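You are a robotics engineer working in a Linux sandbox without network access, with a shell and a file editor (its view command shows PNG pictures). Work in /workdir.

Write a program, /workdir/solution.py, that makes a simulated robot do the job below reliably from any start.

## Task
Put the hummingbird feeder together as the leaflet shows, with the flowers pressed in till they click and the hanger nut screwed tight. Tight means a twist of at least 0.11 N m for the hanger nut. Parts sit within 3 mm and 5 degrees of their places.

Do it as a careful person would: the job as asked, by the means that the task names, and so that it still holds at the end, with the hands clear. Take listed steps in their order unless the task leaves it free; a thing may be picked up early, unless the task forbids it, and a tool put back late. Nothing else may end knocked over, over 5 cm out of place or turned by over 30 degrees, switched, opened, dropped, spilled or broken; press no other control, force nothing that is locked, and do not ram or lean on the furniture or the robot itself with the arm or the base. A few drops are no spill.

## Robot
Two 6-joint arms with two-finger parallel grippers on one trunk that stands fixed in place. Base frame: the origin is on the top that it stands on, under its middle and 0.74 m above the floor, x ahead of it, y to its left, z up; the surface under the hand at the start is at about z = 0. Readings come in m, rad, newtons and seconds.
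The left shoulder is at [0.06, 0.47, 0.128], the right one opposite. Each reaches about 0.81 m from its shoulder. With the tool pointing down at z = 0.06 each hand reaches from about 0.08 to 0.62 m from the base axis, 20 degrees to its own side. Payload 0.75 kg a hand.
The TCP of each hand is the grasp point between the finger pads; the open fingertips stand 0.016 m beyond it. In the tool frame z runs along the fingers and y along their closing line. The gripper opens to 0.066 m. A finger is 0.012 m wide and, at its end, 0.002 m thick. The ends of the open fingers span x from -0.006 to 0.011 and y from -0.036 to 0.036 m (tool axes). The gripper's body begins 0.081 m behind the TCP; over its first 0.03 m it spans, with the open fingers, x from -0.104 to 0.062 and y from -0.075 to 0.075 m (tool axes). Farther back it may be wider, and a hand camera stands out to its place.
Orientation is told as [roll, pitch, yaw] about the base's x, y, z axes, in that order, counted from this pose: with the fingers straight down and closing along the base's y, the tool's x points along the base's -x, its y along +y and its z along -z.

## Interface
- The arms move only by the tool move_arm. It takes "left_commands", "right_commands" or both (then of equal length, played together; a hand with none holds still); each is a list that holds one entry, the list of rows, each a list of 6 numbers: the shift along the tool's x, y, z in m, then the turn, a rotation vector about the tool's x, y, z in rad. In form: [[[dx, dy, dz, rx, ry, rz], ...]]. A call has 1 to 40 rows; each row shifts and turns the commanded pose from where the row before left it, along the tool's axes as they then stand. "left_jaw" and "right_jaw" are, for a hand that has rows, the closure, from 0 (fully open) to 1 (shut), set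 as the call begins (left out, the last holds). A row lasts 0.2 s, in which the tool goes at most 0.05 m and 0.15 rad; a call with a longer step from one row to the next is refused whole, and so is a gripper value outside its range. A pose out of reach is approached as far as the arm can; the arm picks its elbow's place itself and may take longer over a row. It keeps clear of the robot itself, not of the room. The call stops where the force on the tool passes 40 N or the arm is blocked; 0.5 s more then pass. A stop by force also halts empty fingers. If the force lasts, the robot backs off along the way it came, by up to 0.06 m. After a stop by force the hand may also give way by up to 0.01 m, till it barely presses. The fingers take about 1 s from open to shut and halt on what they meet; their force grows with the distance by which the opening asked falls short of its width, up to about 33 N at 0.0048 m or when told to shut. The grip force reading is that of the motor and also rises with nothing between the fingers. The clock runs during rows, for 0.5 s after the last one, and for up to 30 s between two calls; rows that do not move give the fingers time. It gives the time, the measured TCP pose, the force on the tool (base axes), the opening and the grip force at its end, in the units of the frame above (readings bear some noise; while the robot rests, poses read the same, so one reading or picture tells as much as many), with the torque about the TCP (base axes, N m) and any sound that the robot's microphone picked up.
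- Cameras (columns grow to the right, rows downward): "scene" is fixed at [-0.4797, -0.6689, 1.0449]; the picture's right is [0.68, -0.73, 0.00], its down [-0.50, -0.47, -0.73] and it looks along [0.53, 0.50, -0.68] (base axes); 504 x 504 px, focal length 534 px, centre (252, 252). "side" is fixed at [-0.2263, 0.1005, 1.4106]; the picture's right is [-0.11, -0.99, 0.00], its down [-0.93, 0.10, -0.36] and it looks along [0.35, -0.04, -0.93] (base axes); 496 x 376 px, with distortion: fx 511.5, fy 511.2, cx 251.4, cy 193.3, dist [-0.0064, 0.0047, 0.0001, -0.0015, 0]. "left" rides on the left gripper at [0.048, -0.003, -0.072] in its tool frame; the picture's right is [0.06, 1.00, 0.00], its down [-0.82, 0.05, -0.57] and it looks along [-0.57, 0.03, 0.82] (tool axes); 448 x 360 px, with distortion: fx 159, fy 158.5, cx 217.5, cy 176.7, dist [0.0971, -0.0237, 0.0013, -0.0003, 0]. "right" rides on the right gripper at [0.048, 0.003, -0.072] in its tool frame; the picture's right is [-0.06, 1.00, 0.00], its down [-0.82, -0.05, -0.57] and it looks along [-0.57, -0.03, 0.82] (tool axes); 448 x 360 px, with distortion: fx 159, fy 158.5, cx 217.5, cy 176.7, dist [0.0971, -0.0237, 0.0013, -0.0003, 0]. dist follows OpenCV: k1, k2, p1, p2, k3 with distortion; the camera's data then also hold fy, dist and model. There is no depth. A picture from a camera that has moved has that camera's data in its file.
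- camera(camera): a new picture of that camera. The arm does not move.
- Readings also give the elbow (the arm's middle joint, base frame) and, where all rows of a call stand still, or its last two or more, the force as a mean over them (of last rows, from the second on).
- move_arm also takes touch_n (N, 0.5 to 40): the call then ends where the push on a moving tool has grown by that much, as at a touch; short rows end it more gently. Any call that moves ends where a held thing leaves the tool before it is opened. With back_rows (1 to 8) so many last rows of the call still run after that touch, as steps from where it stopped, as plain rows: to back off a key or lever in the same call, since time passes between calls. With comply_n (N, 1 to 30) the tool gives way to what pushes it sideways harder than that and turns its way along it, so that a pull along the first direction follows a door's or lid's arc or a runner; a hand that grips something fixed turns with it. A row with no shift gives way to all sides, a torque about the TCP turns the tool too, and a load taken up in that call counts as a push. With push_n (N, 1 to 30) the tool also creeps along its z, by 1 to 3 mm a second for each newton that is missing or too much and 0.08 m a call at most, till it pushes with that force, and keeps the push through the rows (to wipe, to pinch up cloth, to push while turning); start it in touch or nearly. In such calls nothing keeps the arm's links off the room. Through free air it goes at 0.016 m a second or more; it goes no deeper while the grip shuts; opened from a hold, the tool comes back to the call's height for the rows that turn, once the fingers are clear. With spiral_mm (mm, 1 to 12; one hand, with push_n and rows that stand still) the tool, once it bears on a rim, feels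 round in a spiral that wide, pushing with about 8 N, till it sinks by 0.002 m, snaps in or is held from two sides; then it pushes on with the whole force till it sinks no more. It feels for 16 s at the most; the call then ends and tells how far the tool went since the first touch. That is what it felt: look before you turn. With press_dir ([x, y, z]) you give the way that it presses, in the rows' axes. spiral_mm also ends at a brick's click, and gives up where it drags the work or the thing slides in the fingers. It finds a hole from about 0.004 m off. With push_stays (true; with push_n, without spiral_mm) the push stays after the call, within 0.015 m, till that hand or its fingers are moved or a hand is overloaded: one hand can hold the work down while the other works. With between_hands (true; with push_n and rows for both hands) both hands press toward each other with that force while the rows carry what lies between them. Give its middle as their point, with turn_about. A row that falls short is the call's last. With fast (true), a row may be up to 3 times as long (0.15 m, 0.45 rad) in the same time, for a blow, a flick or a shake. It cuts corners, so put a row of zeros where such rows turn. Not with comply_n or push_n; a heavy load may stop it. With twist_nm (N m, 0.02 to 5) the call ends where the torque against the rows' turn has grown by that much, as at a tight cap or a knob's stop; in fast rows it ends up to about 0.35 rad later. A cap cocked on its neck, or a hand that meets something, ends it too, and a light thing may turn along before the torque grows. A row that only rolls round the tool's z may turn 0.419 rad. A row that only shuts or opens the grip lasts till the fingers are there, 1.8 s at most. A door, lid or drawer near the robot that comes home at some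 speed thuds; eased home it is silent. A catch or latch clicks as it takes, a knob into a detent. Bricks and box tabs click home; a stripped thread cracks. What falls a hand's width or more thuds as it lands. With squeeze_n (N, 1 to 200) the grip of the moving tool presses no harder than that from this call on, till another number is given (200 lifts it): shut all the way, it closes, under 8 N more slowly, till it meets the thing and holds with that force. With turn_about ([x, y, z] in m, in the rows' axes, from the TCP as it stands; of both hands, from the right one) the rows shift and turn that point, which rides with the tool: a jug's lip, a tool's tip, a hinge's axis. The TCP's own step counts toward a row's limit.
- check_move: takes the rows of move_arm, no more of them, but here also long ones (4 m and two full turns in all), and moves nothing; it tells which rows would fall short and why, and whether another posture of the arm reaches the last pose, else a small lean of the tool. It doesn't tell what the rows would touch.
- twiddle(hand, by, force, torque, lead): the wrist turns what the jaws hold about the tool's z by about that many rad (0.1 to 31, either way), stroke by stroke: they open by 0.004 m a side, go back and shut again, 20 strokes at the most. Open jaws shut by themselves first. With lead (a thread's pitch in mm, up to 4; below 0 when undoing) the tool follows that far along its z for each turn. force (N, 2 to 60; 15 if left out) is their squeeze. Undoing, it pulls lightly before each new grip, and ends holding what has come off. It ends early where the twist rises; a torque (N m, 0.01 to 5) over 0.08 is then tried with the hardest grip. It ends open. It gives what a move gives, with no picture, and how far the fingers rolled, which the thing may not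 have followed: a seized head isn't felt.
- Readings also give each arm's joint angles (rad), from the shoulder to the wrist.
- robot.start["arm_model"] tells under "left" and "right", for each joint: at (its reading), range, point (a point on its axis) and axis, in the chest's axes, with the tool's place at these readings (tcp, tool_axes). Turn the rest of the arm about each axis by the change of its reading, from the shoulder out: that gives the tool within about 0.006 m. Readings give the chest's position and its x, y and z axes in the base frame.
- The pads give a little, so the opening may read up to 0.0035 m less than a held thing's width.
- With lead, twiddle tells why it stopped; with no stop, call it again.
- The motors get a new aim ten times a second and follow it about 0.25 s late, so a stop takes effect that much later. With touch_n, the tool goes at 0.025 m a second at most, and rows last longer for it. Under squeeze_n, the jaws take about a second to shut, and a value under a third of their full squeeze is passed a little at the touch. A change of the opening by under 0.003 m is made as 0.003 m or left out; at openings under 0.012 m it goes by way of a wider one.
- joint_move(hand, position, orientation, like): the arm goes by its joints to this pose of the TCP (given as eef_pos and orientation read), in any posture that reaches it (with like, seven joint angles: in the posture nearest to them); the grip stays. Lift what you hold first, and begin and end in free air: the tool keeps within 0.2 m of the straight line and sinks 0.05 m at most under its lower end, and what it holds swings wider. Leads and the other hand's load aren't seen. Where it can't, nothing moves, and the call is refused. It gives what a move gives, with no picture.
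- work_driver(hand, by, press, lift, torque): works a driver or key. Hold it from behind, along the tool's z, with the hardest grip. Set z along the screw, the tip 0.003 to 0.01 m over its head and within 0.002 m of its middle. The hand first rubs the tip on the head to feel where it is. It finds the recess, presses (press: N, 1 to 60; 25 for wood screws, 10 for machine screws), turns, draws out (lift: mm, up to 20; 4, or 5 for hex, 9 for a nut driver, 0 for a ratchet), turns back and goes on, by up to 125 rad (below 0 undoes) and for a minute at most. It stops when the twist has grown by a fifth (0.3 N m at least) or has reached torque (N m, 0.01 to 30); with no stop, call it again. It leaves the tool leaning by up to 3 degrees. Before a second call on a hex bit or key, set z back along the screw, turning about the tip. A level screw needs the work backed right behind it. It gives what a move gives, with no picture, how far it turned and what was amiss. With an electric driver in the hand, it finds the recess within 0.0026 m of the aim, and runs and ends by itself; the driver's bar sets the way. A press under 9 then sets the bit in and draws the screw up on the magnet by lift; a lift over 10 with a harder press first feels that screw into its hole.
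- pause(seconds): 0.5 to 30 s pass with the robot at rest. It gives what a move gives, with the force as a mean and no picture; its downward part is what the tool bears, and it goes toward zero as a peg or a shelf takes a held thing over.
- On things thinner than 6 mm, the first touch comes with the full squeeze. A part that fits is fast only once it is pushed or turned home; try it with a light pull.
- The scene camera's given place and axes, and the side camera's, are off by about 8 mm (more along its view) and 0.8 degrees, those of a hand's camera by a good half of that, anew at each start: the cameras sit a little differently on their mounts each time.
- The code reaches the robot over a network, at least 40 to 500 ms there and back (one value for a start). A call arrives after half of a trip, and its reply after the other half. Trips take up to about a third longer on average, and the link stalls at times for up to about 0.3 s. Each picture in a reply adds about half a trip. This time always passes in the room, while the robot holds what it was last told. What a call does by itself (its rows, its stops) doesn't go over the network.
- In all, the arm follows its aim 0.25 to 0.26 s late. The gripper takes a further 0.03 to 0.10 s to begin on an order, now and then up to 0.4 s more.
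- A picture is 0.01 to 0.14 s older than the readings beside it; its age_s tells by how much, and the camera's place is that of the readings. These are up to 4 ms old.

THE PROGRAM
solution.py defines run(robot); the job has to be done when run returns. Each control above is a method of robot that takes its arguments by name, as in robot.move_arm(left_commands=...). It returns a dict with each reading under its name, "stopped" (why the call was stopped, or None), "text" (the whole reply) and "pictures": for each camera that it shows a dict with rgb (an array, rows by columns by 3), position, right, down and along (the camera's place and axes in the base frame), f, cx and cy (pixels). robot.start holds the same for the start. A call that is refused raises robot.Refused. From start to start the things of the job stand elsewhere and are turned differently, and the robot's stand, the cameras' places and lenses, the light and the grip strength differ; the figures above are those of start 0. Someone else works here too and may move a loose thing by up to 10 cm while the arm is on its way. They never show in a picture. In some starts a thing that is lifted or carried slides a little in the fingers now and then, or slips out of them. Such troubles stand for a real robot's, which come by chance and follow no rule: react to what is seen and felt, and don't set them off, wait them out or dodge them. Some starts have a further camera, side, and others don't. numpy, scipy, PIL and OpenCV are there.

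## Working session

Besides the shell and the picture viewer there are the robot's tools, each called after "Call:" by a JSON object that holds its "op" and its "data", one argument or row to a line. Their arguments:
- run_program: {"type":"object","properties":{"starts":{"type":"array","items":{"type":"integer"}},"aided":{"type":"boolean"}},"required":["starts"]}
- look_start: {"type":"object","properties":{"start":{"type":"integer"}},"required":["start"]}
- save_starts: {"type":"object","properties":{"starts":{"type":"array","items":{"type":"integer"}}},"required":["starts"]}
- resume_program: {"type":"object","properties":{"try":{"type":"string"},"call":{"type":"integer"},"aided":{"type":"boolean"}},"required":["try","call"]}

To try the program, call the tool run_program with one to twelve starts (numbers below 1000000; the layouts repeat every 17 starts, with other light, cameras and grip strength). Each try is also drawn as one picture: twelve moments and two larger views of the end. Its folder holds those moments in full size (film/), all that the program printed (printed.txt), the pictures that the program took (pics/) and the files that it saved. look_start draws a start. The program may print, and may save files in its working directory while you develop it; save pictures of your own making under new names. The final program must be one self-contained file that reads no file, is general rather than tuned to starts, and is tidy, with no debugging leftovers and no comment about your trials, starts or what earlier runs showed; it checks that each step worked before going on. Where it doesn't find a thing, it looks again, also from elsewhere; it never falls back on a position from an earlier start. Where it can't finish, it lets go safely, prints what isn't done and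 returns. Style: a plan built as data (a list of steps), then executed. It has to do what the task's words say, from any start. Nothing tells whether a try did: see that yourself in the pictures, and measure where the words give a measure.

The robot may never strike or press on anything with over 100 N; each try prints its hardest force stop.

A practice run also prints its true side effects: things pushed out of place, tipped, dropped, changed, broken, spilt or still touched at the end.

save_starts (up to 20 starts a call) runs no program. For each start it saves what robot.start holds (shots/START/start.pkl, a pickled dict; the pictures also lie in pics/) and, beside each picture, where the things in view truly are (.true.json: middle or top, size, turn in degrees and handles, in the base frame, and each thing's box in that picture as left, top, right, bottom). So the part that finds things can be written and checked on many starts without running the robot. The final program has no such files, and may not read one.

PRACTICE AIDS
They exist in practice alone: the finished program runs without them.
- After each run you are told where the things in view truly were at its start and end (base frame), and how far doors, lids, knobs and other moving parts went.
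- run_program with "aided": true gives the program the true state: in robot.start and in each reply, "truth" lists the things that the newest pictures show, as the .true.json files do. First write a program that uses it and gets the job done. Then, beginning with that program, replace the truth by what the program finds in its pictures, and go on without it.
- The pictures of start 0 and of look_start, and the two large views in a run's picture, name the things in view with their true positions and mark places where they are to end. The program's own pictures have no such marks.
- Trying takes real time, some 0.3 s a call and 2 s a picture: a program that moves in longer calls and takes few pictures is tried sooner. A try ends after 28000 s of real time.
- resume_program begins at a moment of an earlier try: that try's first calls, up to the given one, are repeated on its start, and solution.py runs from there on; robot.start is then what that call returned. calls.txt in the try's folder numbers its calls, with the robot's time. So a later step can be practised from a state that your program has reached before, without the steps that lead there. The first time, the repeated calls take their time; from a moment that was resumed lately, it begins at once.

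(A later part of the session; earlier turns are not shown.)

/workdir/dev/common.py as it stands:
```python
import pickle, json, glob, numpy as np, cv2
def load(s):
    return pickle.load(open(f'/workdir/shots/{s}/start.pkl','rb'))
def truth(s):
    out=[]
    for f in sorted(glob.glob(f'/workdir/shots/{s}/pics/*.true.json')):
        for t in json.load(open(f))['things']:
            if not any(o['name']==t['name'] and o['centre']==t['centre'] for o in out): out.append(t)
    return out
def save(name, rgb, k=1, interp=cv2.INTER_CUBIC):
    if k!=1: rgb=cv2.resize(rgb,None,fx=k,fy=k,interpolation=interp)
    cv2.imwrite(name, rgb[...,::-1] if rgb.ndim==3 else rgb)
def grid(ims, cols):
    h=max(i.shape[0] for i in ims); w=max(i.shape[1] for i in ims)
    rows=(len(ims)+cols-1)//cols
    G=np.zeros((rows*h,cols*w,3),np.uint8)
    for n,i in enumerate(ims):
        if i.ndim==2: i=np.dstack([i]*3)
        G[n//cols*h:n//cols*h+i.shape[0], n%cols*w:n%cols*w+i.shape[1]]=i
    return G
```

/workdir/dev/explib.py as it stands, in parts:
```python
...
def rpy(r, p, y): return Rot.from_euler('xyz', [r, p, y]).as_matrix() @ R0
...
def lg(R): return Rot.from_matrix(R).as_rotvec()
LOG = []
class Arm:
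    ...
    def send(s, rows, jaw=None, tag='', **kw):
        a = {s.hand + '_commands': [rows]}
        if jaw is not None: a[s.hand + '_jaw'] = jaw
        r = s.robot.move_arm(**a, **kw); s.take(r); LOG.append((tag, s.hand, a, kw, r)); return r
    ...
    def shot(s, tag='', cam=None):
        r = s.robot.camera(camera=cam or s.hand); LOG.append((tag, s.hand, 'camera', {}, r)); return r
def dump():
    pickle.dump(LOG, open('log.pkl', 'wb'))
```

View /workdir/dev/g1.png

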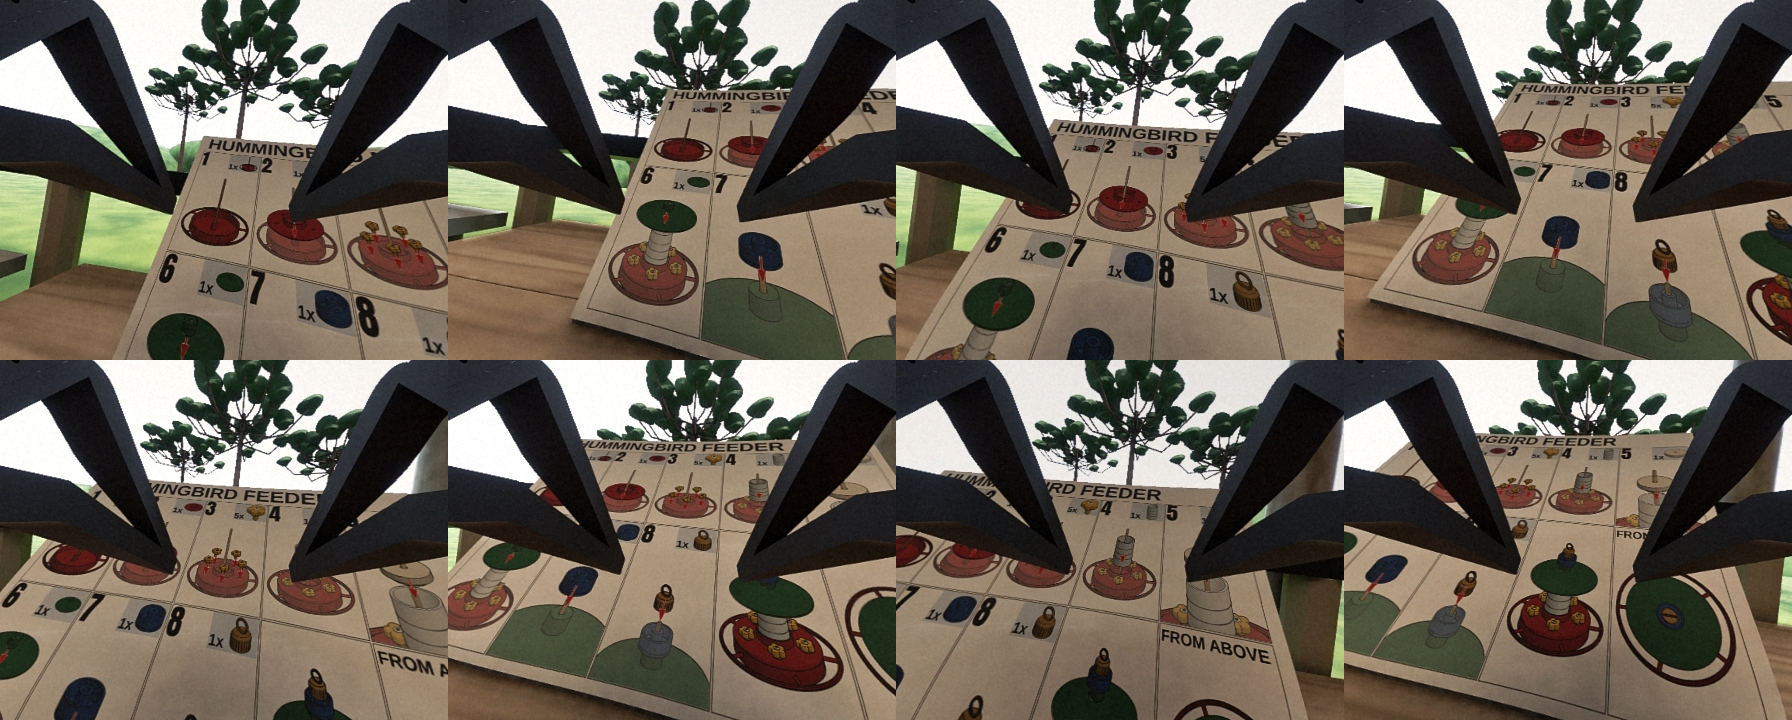

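View /workdir/dev/g2.png

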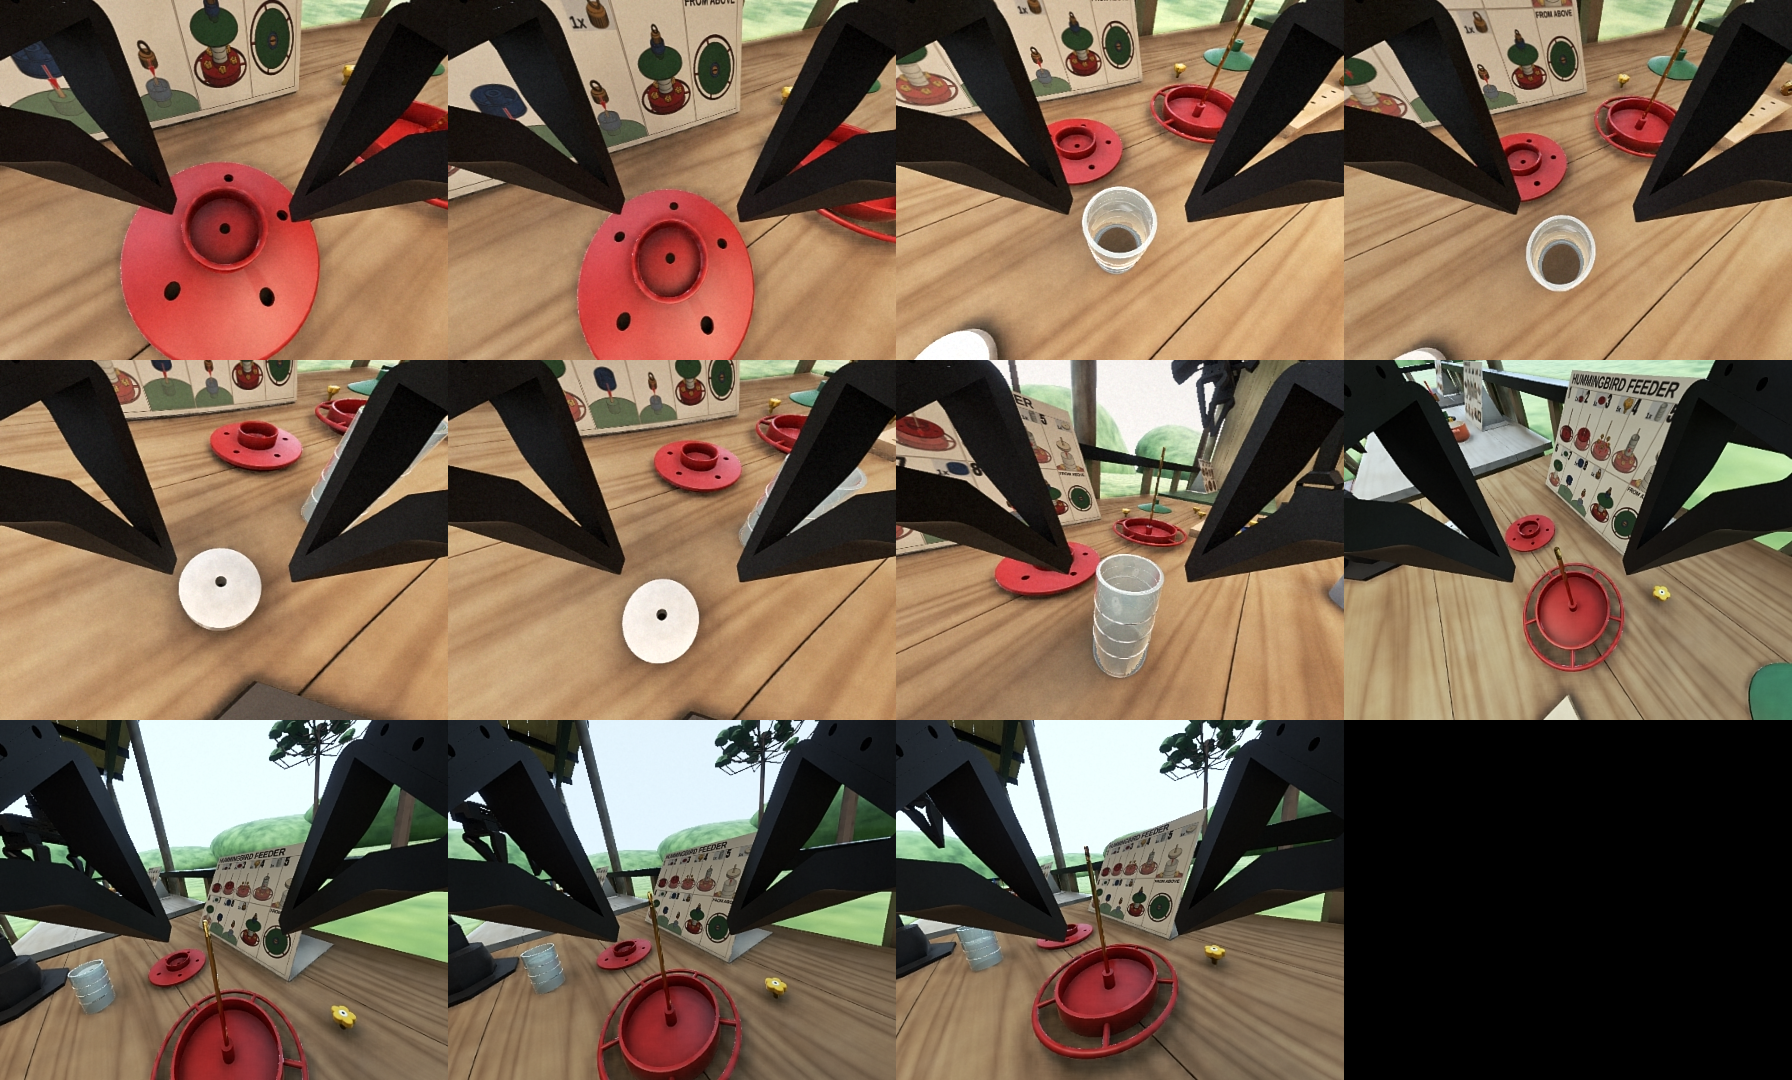

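View /workdir/dev/g3.png

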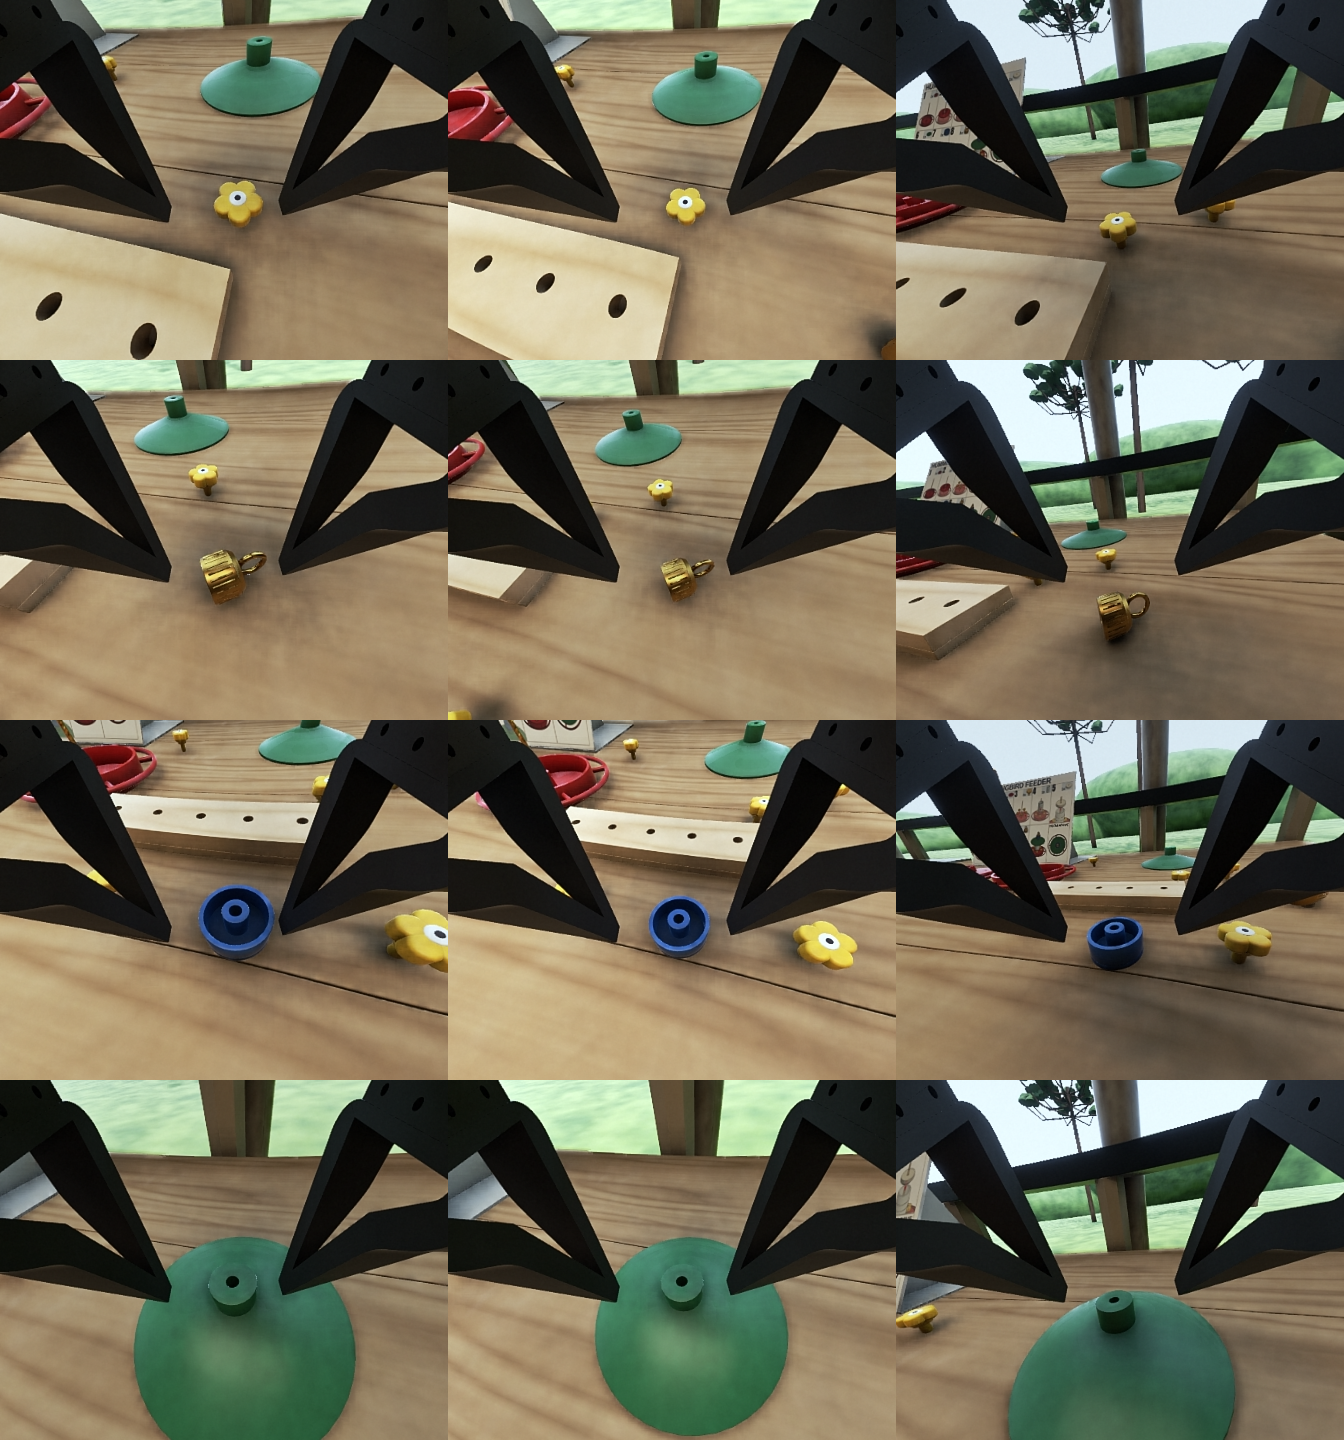

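```bash
cd /workdir/dev; python3 -c "
from common import *
from explib import *
np.set_printoptions(precision=4,suppress=True,linewidth=200)
for s in range(17):
    d=load(s)
    for h in ('left','right'):
        c=d['pictures'][h]; R=rpy(*d[h+'_orientation']); p=np.array(d[h+'_eef_pos'])
        print(s,h,R.T@(c['position']-p),R.T@c['right'],R.T@c['along'],c['f'],c['cx'],c['cy'],c.get('dist'),c['rgb'].shape[:2], d[h+'_grip_width'], d['arm_model'][h]['point'][1])
save('g1.png',grid([load(s)['pictures']['right']['rgb'][::-1,::-1] for s in range(1,17)],4))
" | cut -c1-220
```

```text
0 left [ 0.0467 -0.0023 -0.071 ] [0.0591 0.9983 0.0004] [-0.5729  0.0335  0.8189] 159.0 217.5 176.7 [ 0.0971 -0.0237  0.0013 -0.0003  0.    ] (360, 448) 0.066 [0.06, 0.47, 0.0]
0 right [ 0.047   0.0027 -0.0713] [-0.061   0.9982  0.0013] [-0.5725 -0.036   0.819 ] 159.0 217.5 176.7 [ 0.0971 -0.0237  0.0013 -0.0003  0.    ] (360, 448) 0.066 [0.06, -0.47, 0.0]
1 left [ 0.0471 -0.0033 -0.0712] [ 0.0602  0.9983 -0.0002] [-0.5724  0.0347  0.8193] 159.0 217.5 176.7 [ 0.0971 -0.0237  0.0013 -0.0003  0.    ] (360, 448) 0.066 [0.06, 0.47, 0.0]
1 right [ 0.0477  0.0023 -0.0713] [-0.0586  0.9983 -0.0003] [-0.5737 -0.0336  0.8184] 159.0 217.5 176.7 [ 0.0971 -0.0237  0.0013 -0.0003  0.    ] (360, 448) 0.066 [0.06, -0.47, 0.0]
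2 left [ 0.0473 -0.0018 -0.0712] [0.0608 0.9982 0.    ] [-0.5737  0.0349  0.8184] 159.0 217.5 176.7 [ 0.0971 -0.0237  0.0013 -0.0003  0.    ] (360, 448) 0.0659 [0.06, 0.47, 0.0]
2 right [ 0.0471  0.0029 -0.0711] [-0.0584  0.9983 -0.0008] [-0.5733 -0.033   0.8187] 159.0 217.5 176.7 [ 0.0971 -0.0237  0.0013 -0.0003  0.    ] (360, 448) 0.0659 [0.06, -0.47, 0.0]
3 left [ 0.0476 -0.004  -0.0707] [0.0603 0.9982 0.0002] [-0.5731  0.0345  0.8188] 159.0 217.5 176.7 [ 0.0971 -0.0237  0.0013 -0.0003  0.    ] (360, 448) 0.066 [0.06, 0.47, 0.0]
3 right [ 0.0479  0.0021 -0.0713] [-0.0595  0.9982 -0.0005] [-0.573  -0.0338  0.8188] 159.0 217.5 176.7 [ 0.0971 -0.0237  0.0013 -0.0003  0.    ] (360, 448) 0.066 [0.06, -0.47, 0.0]
4 left [ 0.0486 -0.0019 -0.0711] [0.0594 0.9983 0.001 ] [-0.5752  0.0334  0.8174] 159.0 217.5 176.7 [ 0.0971 -0.0237  0.0013 -0.0003  0.    ] (360, 448) 0.0661 [0.06, 0.47, 0.0]
4 right [ 0.0476  0.0037 -0.071 ] [-0.06    0.9982  0.0012] [-0.5738 -0.0355  0.8182] 159.0 217.5 176.7 [ 0.0971 -0.0237  0.0013 -0.0003  0.    ] (360, 448) 0.0661 [0.06, -0.47, 0.0]
5 left [ 0.0476 -0.0015 -0.0712] [ 0.0594  0.9982 -0.0001] [-0.5744  0.0342  0.8179] 159.0 217.5 176.7 [ 0.0971 -0.0237  0.0013 -0.0003  0.    ] (360, 448) 0.066 [0.06, 0.47, 0.0]
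5 right [ 0.047   0.0032 -0.0713] [-0.0584  0.9983  0.0001] [-0.5748 -0.0337  0.8177] 159.0 217.5 176.7 [ 0.0971 -0.0237  0.0013 -0.0003  0.    ] (360, 448) 0.066 [0.06, -0.47, 0.0]
6 left [ 0.0479 -0.002  -0.0712] [0.0593 0.9982 0.0005] [-0.574   0.0337  0.8181] 159.0 217.5 176.7 [ 0.0971 -0.0237  0.0013 -0.0003  0.    ] (360, 448) 0.066 [0.06, 0.47, 0.0]
6 right [ 0.0475  0.0032 -0.0712] [-0.0605  0.9981  0.0002] [-0.5739 -0.0349  0.8183] 159.0 217.5 176.7 [ 0.0971 -0.0237  0.0013 -0.0003  0.    ] (360, 448) 0.066 [0.06, -0.47, 0.0]
7 left [ 0.048  -0.0035 -0.0712] [0.0602 0.9982 0.0005] [-0.5739  0.0342  0.8182] 159.0 217.5 176.7 [ 0.0971 -0.0237  0.0013 -0.0003  0.    ] (360, 448) 0.066 [0.06, 0.47, 0.0]
7 right [ 0.0481  0.0025 -0.0713] [-0.0595  0.9982  0.0006] [-0.5743 -0.0348  0.8179] 159.0 217.5 176.7 [ 0.0971 -0.0237  0.0013 -0.0003  0.    ] (360, 448) 0.066 [0.06, -0.47, 0.0]
8 left [ 0.0463 -0.0041 -0.0709] [ 0.059   0.9982 -0.0003] [-0.5741  0.0341  0.8181] 159.0 217.5 176.7 [ 0.0971 -0.0237  0.0013 -0.0003  0.    ] (360, 448) 0.066 [0.06, 0.47, 0.0]
8 right [ 0.0475  0.0025 -0.0713] [-0.0607  0.9982  0.0011] [-0.5737 -0.0357  0.8182] 159.0 217.5 176.7 [ 0.0971 -0.0237  0.0013 -0.0003  0.    ] (360, 448) 0.066 [0.06, -0.47, 0.0]
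9 left [ 0.0484 -0.0028 -0.0713] [0.061  0.9981 0.0012] [-0.572   0.0341  0.8196] 159.0 217.5 176.7 [ 0.0971 -0.0237  0.0013 -0.0003  0.    ] (360, 448) 0.066 [0.06, 0.47, 0.0]
9 right [ 0.0477  0.0033 -0.0717] [-0.0597  0.9982  0.0006] [-0.5719 -0.0347  0.8196] 159.0 217.5 176.7 [ 0.0971 -0.0237  0.0013 -0.0003  0.    ] (360, 448) 0.066 [0.06, -0.47, 0.0]
10 left [ 0.048  -0.0034 -0.0711] [0.0598 0.9982 0.0003] [-0.5741  0.0341  0.8181] 159.0 217.5 176.7 [ 0.0971 -0.0237  0.0013 -0.0003  0.    ] (360, 448) 0.066 [0.06, 0.47, 0.0]
10 right [ 0.0479  0.0032 -0.0712] [-0.0604  0.9982  0.0018] [-0.5745 -0.0362  0.8178] 159.0 217.5 176.7 [ 0.0971 -0.0237  0.0013 -0.0003  0.    ] (360, 448) 0.066 [0.06, -0.47, 0.0]
11 left [ 0.0488 -0.003  -0.0712] [0.0603 0.9982 0.0007] [-0.5729  0.034   0.8189] 159.0 217.5 176.7 [ 0.0971 -0.0237  0.0013 -0.0003  0.    ] (360, 448) 0.0661 [0.06, 0.47, 0.0]
11 right [ 0.0482  0.0034 -0.0713] [-0.06    0.9982 -0.0003] [-0.5725 -0.0341  0.8191] 159.0 217.5 176.7 [ 0.0971 -0.0237  0.0013 -0.0003  0.    ] (360, 448) 0.0661 [0.06, -0.47, 0.0]
12 left [ 0.0485 -0.0028 -0.0714] [ 0.0601  0.9982 -0.0001] [-0.5735  0.0346  0.8185] 159.0 217.5 176.7 [ 0.0971 -0.0237  0.0013 -0.0003  0.    ] (360, 448) 0.066 [0.06, 0.47, 0.0]
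12 right [ 0.048   0.0032 -0.0711] [-0.0597  0.9982  0.0003] [-0.5731 -0.0345  0.8188] 159.0 217.5 176.7 [ 0.0971 -0.0237  0.0013 -0.0003  0.    ] (360, 448) 0.066 [0.06, -0.47, 0.0]
13 left [ 0.0468 -0.0023 -0.0715] [ 0.0603  0.9982 -0.0006] [-0.5733  0.0351  0.8186] 159.0 217.5 176.7 [ 0.0971 -0.0237  0.0013 -0.0003  0.    ] (360, 448) 0.0659 [0.06, 0.47, 0.0]
13 right [ 0.0472  0.0027 -0.0714] [-0.0609  0.9982 -0.0005] [-0.572  -0.0344  0.8196] 159.0 217.5 176.7 [ 0.0971 -0.0237  0.0013 -0.0003  0.    ] (360, 448) 0.0659 [0.06, -0.47, 0.0]
14 left [ 0.047  -0.0019 -0.0713] [ 0.0602  0.9982 -0.0007] [-0.5748  0.0353  0.8175] 159.0 217.5 176.7 [ 0.0971 -0.0237  0.0013 -0.0003  0.    ] (360, 448) 0.066 [0.06, 0.47, 0.0]
14 right [ 0.0472  0.0027 -0.0711] [-0.0585  0.9983 -0.0008] [-0.5755 -0.0331  0.8171] 159.0 217.5 176.7 [ 0.0971 -0.0237  0.0013 -0.0003  0.    ] (360, 448) 0.066 [0.06, -0.47, 0.0]
15 left [ 0.0476 -0.0037 -0.0714] [0.0601 0.9982 0.0003] [-0.574   0.0342  0.8181] 159.0 217.5 176.7 [ 0.0971 -0.0237  0.0013 -0.0003  0.    ] (360, 448) 0.0659 [0.06, 0.47, 0.0]
15 right [ 0.048   0.0026 -0.0715] [-0.0605  0.9982  0.    ] [-0.5749 -0.0349  0.8175] 159.0 217.5 176.7 [ 0.0971 -0.0237  0.0013 -0.0003  0.    ] (360, 448) 0.0659 [0.06, -0.47, 0.0]
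16 left [ 0.0472 -0.0043 -0.0708] [ 0.0605  0.9982 -0.0005] [-0.5738  0.0352  0.8182] 159.0 217.5 176.7 [ 0.0971 -0.0237  0.0013 -0.0003  0.    ] (360, 448) 0.066 [0.06, 0.47, 0.0]
16 right [ 0.0478  0.0024 -0.071 ] [-0.0607  0.9981  0.001 ] [-0.5732 -0.0357  0.8186] 159.0 217.5 176.7 [ 0.0971 -0.0237  0.0013 -0.0003  0.    ] (360, 448) 0.066 [0.06, -0.47, 0.0]
```

View /workdir/dev/g1.png

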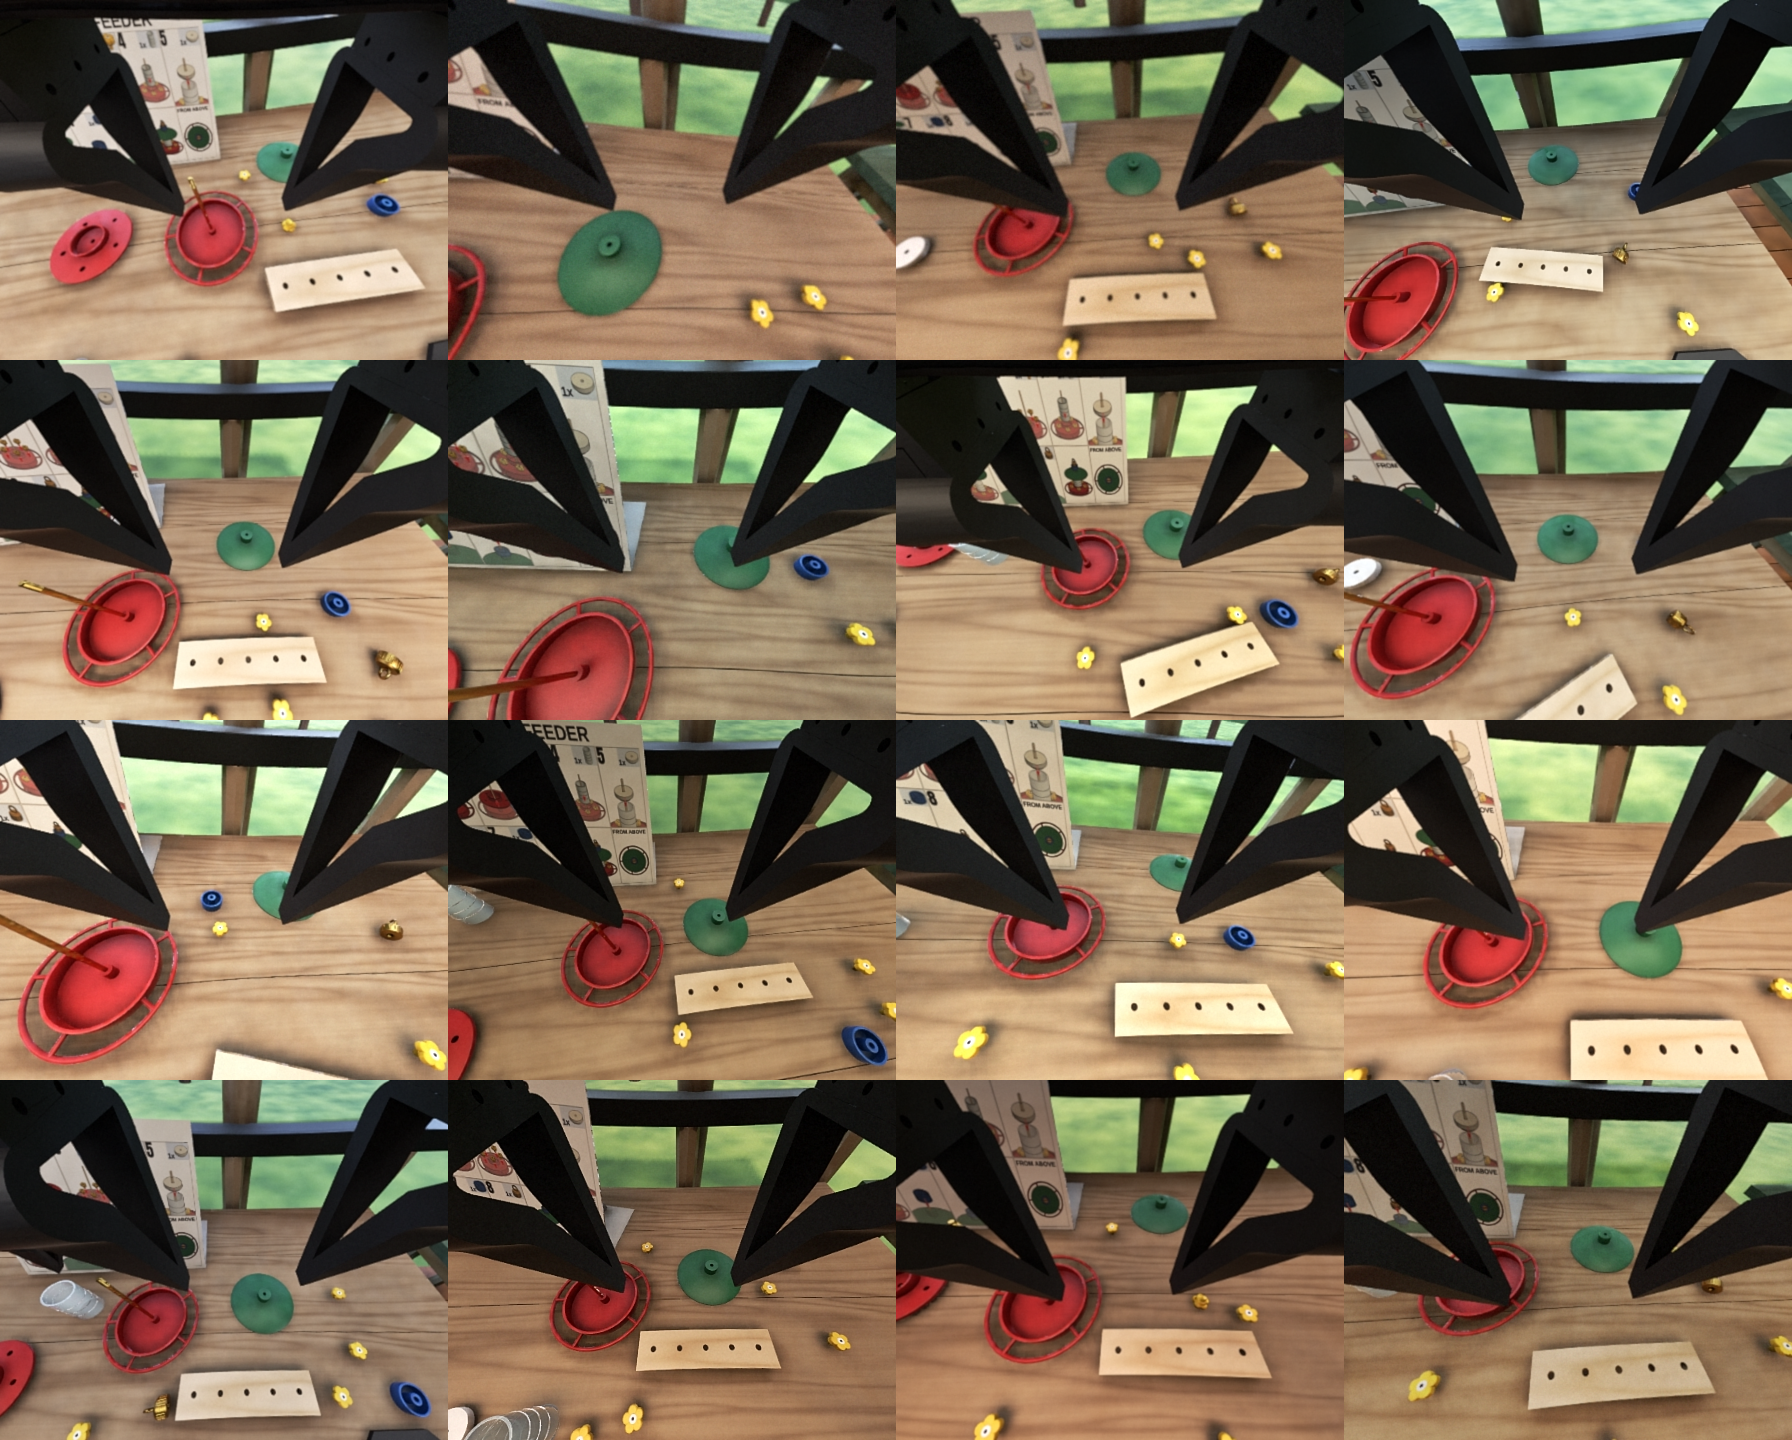

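```bash
cd /workdir; cat > dev/kin.py <<'EOF'
SH = {'left': np.array([0.06, 0.47, 0.128]), 'right': np.array([0.06, -0.47, 0.128])}
RT = np.array([[0, 0, 1.0], [0, 1, 0], [-1, 0, 0]])
def Rx(a): c, s = np.cos(a), np.sin(a); return np.array([[1, 0, 0], [0, c, -s], [0, s, c]])
def Ry(a): c, s = np.cos(a), np.sin(a); return np.array([[c, 0, s], [0, 1, 0], [-s, 0, c]])
def Rz(a): c, s = np.cos(a), np.sin(a); return np.array([[c, -s, 0], [s, c, 0], [0, 0, 1]])
UP = np.array([0.05955, 0, 0.3]); FORE = 0.3; HAND = 0.1997
def fk(h, a):
    A = Rz(a[0]); e = SH[h] + A @ Ry(a[1]) @ UP
    F = A @ Ry(a[1] + a[2] - np.pi / 2); w = e + F[:, 0] * FORE
    R = F @ Rx(a[3]) @ Ry(a[4]) @ Rx(a[5]) @ RT
    return w + R[:, 2] * HAND, R
def canon(h, q):
    s = 1 if h == 'right' else -1
    return np.array([s * q[0], q[1], q[3], s * q[4], q[5], s * q[6]])
def ik(h, p, R, like=None):
    w = p - R[:, 2] * HAND - SH[h]; a0 = np.arctan2(w[1], w[0]); r = np.hypot(w[0], w[1]); d = np.linalg.norm(w)
    L = np.linalg.norm(UP); off = np.arctan2(UP[0], UP[2])
    c = (d * d - L * L - FORE ** 2) / (2 * L * FORE)
    if abs(c) > 1: return None
    b = np.arccos(c); a1 = np.arctan2(r, w[2]) - np.arctan2(FORE * np.sin(b), L + FORE * np.cos(b)) - off; a2 = b + off
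    M = (Rz(a0) @ Ry(a1 + a2 - np.pi / 2)).T @ R @ RT.T
    a4 = np.arccos(np.clip(M[0, 0], -1, 1)); a3 = np.arctan2(M[1, 0], -M[2, 0]); a5 = np.arctan2(M[0, 1], M[0, 2])
    a = np.array([a0, a1, a2, a3, a4, a5])
    if like is not None:
        b = np.array([a0, a1, a2, a3 + np.pi, -a4, a5 + np.pi])
        for v in (a, b): v[[3, 5]] = like[[3, 5]] + (v[[3, 5]] - like[[3, 5]] + np.pi) % (2 * np.pi) - np.pi
        if np.abs(b - like).sum() < np.abs(a - like).sum(): a = b
    return a
def jgo(A, a, tag='', jaw=None, speed=1.0):
    a0 = getattr(A, 'ca', None)
    if a0 is None: a0 = ik(A.hand, A.cp, A.cR, canon(A.hand, A.r[A.hand + '_joint angles']))
    n = 1
    while True:
        P = [fk(A.hand, a0 + (a - a0) * i / n) for i in range(n + 1)]
        rows = [np.r_[P[i][1].T @ (P[i + 1][0] - P[i][0]), lg(P[i][1].T @ P[i + 1][1])] for i in range(n)]
        if max(np.linalg.norm(r[:3]) for r in rows) < 0.045 * speed and max(np.linalg.norm(r[3:]) for r in rows) < 0.14 * speed and np.abs(a - a0).max() / n < 0.2: break
        n += 1
    rows = [list(map(float, r)) for r in rows]
    for i in range(0, n, 40): r = A.send(rows[i:i + 40], jaw, tag)
    A.ca = a.copy(); A.cp, A.cR = P[-1]
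    m = ik(A.hand, A.p, A.R, a)
    LOG.append(('cmd', A.hand, a.copy(), m, r))
    print(tag, A.hand, r['time'], 'dq', np.round((m - a) * 1e3, 1), r['stopped'], [k for k in r if 'reach' in k])
    return r
EOF
cd dev; python3 -c "
from common import *
from explib import *
exec(open('kin.py').read())
np.set_printoptions(precision=4,suppress=True,linewidth=200)
for s in range(4):
    d=load(s)
    for h in SH:
        m=d['arm_model'][h]; a=canon(h,m['at']); p,R=fk(h,a)
        print(p-[0,0,.128]-m['tcp'], lg(R@np.array(m['tool_axes'])), ik(h,p,R)-a, p-d[h+'_eef_pos'])
"
cd ..; cat dev/explib.py dev/kin.py > solution.py; cat >> solution.py <<'EOF'
def run(robot):
    L, Rr = Arm(robot, 'left'), Arm(robot, 'right')
    rng = np.random.default_rng(1)
    try:
        # friction: single joints in small steps
        A = Rr
        base = ik('right', np.array([0.33, -0.2, 0.15]), rpy(0, -0.3, 0.8))
        jgo(A, base, 'base')
        for j in range(6):
            a = base.copy()
            for d in [0.03] + [0.002] * 3 + [-0.004] * 7 + [-0.002] * 2 + [0.01, 0.01, 0.01]:
                a[j] += d; jgo(A, a, 'f%d %.3f' % (j, d))
            jgo(A, base, 'base')
        for jaw in (0, 0.3, 0.6, 0.8, 1.0, 0):
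            A.send([[0] * 6] * 4, jaw, 'jaw'); A.shot('jaw'); print(jaw, A.r['right_grip_width'], A.r['right_grip_force'])
        jgo(Rr, ik('right', np.array([0.25, -0.45, 0.25]), rpy(0, 0, 0.1)), 'park')
        tg = np.array([0.361, 0.019, 0.03])
        for A, sg in ((L, 1), (Rr, -1)):
            h = A.hand; poses = []
            while len(poses) < 36:
                p = np.array([rng.uniform(0.15, 0.45), sg * rng.uniform(0.0, 0.35), rng.uniform(0.13, 0.33)])
                if np.hypot(*(p - tg)[:2]) < 0.17 and p[2] < 0.25: continue
                R = Rz(rng.uniform(-np.pi, np.pi)) @ rpy(0, -rng.uniform(0, 1.1), 0) @ Rz(rng.uniform(-np.pi, np.pi))
                a = ik(h, p, R)
                if a is None or a[2] < 0.5 or abs(a[3]) > 1.5 or not 0.35 < a[4] < 2.05 or abs(a[5]) > 2.85: continue
                v = R.T @ (tg - p) - [0.048, 0, -0.072]; v /= np.linalg.norm(v)
                if v @ [-0.25, 0, 0.97] < 0.88: continue
                if min((p + R @ [x, y, z])[2] for x, y, z in ((-.104, 0, -.1), (.06, 0, -.08), (0, .075, -.08), (0, -.075, -.08))) < 0.14: continue
                poses.append(a)
            poses.sort(key=lambda a: a[5])
            for a in poses:
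                a0 = getattr(A, 'ca', None)
                if a0 is not None:
                    for b in (a0, a):
                        p, R = fk(h, b); c = b.copy(); c[1] -= 0.3 if p[2] < 0.27 else 0.0
                        jgo(A, c, 'via')
                jgo(A, a, 'cal'); A.shot('cal')
            c = a.copy(); c[1] -= 0.3; jgo(A, c, 'via')
            jgo(A, ik(h, np.array([0.25, sg * 0.45, 0.25]), rpy(0, 0, 0.1)), 'park')
        # the gripper seen by the other hand
        jgo(L, ik('left', np.array([0.2, 0.0, 0.22]), rpy(0, 0.5, -1.75) @ Ry(-1.4)), 'obs')
    finally:
        dump()
EOF
sed -i '/the gripper seen by/,+1d' solution.py
```

```text
[-0.0001  0.     -0.    ] [-0.      0.0007 -0.0008] [ 0. -0.  0.  0.  0.  0.] [-0.     -0.0001 -0.0001]
[-0.0001 -0.      0.    ] [0.0002 0.0007 0.0008] [ 0. -0.  0. -0. -0.  0.] [-0.0002 -0.0001  0.0001]
[-0.0001 -0.      0.    ] [ 0.      0.0008 -0.0008] [-0. -0.  0. -0. -0. -0.] [-0.0001 -0.      0.0001]
[-0.     -0.0001 -0.    ] [-0.0001  0.0008  0.0008] [ 0.  0. -0.  0.  0.  0.] [-0.     -0.0002 -0.0001]
[0.     0.     0.0001] [ 0.      0.0007 -0.0006] [ 0. -0.  0.  0. -0.  0.] [-0.0002  0.0002  0.0004]
[-0.0001  0.0001 -0.    ] [0.0001 0.0008 0.0009] [ 0. -0.  0.  0.  0.  0.] [-0.0003 -0.     -0.    ]
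[-0.0001 -0.      0.0001] [-0.0001  0.0007 -0.0006] [ 0.  0. -0.  0.  0.  0.] [-0.0002 -0.     -0.    ]
[-0.0001 -0.     -0.    ] [0.     0.0009 0.0008] [ 0. -0.  0.  0.  0. -0.] [-0.0001 -0.      0.0001]
```

Call:
{"op": "run_program", "data": {
  "starts": [0],
  "aided": true
}}

```text
start 0: the program ran to its end; ended at 427 s after 406 calls; force stops 0; side effects: none; picture: runs/004_start0/film.png
truly, at the start (base frame, m): feeder basin middle [0.361, 0.019, 0.097], turned -89.0 degrees; feeder cover middle [0.384, 0.259, 0.014], turned -126.0 degrees; nectar tube middle [0.229, 0.282, 0.043], turned -33.0 degrees; tube stopper middle [0.214, 0.419, 0.009], turned 100.0 degrees; rain shade middle [0.513, -0.276, 0.021], turned 132.0 degrees; ant moat middle [0.167, -0.239, 0.011], turned 109.0 degrees; feeding flower middle [0.18, -0.147, 0.013], turned 135.0 degrees; feeding flower middle [0.17, -0.326, 0.013], turned -78.0 degrees; feeding flower middle [0.365, -0.368, 0.013], turned -115.0 degrees; feeding flower middle [0.504, -0.061, 0.013], turned -59.0 degrees; feeding flower middle [0.322, -0.294, 0.013], turned -163.0 degrees; hanger nut middle [0.278, -0.418, 0.014], turned -64.0 degrees; flower rack middle [0.26, -0.185, 0.011], turned -90.0 degrees; leaflet middle [0.628, 0.24, 0.133], turned -93.0 degrees
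truly, at the end (base frame, m): feeder basin middle [0.361, 0.019, 0.097], turned -89.0 degrees; feeder cover middle [0.384, 0.259, 0.014], turned -126.0 degrees; nectar tube middle [0.229, 0.282, 0.043], turned -33.0 degrees; tube stopper middle [0.214, 0.419, 0.009], turned 100.0 degrees; rain shade middle [0.513, -0.276, 0.021], turned 132.0 degrees; ant moat middle [0.167, -0.239, 0.011], turned 109.0 degrees; feeding flower middle [0.18, -0.147, 0.013], turned 135.0 degrees; feeding flower middle [0.17, -0.326, 0.013], turned -78.0 degrees; feeding flower middle [0.365, -0.368, 0.013], turned -115.0 degrees; feeding flower middle [0.504, -0.061, 0.013], turned -59.0 degrees; feeding flower middle [0.322, -0.294, 0.013], turned -163.0 degrees; hanger nut middle [0.278, -0.418, 0.014], turned -64.0 degrees; flower rack middle [0.26, -0.185, 0.011], turned -90.0 degrees
 [ -4.6 -17.9  16.    3.9  -5.2  -6.6] None []
via right 365.8 dq [ -4.4 -17.6  15.3   3.8  -4.8  -6.5] None []
via right 367.2 dq [  7.5 -16.3  30.9  -7.  -14.6   3.6] None []
cal right 368.4 dq [  6.3 -16.8  20.   -8.8  -7.6   3.7] None []
via right 369.6 dq [  7.3   3.2  16.6 -10.4  -8.3   5.8] None []
via right 371.4 dq [ 25.7  -8.3  -5.  -26.5   6.8  20. ] None []
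cal right 372.6 dq [ 21.  -15.2   6.3 -21.6 -11.1  21.4] None []
via right 373.9 dq [ 44.7  -4.5  13.  -53.3  -6.3  54.7] None []
via right 376.3 dq [ -6.3 -11.5  19.7   8.1  -1.  -22.4] None []
cal right 377.4 dq [ -4.4 -10.7  10.8  13.   -6.9  -8.5] None []
via right 378.7 dq [-2.   1.8 14.6 12.5 -6.3 -9.6] None []
via right 380.9 dq [ -6.7   2.2   5.    6.7   6.2 -22.2] None []
cal right 382.2 dq [ -7.1 -14.1   7.6  12.    7.9 -13.9] None []
via right 383.5 dq [ -8.9   4.8  13.7   8.6   6.6 -12.3] None []
via right 387.5 dq [ 6.5 -9.8 10.4 -2.7  9.2 -0.6] None []
cal right 388.6 dq [  7.  -18.9   9.5  -6.1   0.1   5.3] None []
via right 389.9 dq [ 7.  16.4 10.3 -9.8  4.6  8.3] None []
via right 393.7 dq [-11.4  -7.7   3.8  12.6   9.7 -28.3] None []
cal right 394.9 dq [-17.  -14.3   3.5  12.6   9.  -13.2] None []
via right 396.2 dq [ -7.4  -2.5  12.1  16.1   0.6 -11.6] None []
via right 398.6 dq [  3.4  -3.4   1.2 -14.6  -5.3  15.9] None []
cal right 399.8 dq [  1.4 -10.7   3.7  -4.9 -15.8   6.6] None []
via right 401.1 dq [  2.3   3.7   8.7 -11.8  -9.5   9.2] None []
via right 403.7 dq [ -3.5 -20.3  30.1   3.1  -9.7 -11.9] None []
cal right 404.5 dq [ -3.4 -19.1  27.4   7.3  -8.7 -12.5] None []
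via right 405.4 dq [ -3.6 -18.8  26.5   7.4  -8.2 -12.5] None []
via right 407.9 dq [-15.5   1.2  -0.7  15.7  21.9 -19.9] None []
cal right 409.1 dq [-19.6 -13.1   4.8  15.3  10.6 -20.2] None []
via right 410.4 dq [-13.5  -3.2   8.8  19.   13.2 -14. ] None []
via right 413.8 dq [ 11.3 -14.9  12.2  -8.3   6.8  13.4] None []
cal right 415.0 dq [  8.9 -21.1   9.5 -12.3  -3.9  15.2] None []
via right 416.2 dq [ 14.3   1.   14.4 -17.5   7.1  17.9] None []
via right 417.0 dq [ 17.7  -3.8  -4.6 -12.5   9.8  11.7] None []
cal right 418.2 dq [ 10.6 -19.9   9.9 -12.9  -3.7  11.1] None []
via right 419.5 dq [  7.6   5.   16.8 -13.8  -4.4   9.6] None []
via right 421.3 dq [  7.8 -15.3  18.7 -13.3  -6.2  -8.3] None []
cal right 422.0 dq [  7.4 -13.3  14.7  -9.5  -3.4  -7.7] None []
via right 423.5 dq [  8.9 -11.3  23.3 -14.7   0.4  -1.1] None []
park right 427.1 dq [-28.3  -6.9   3.9  22.3  -5.7 -19.8] None []
```

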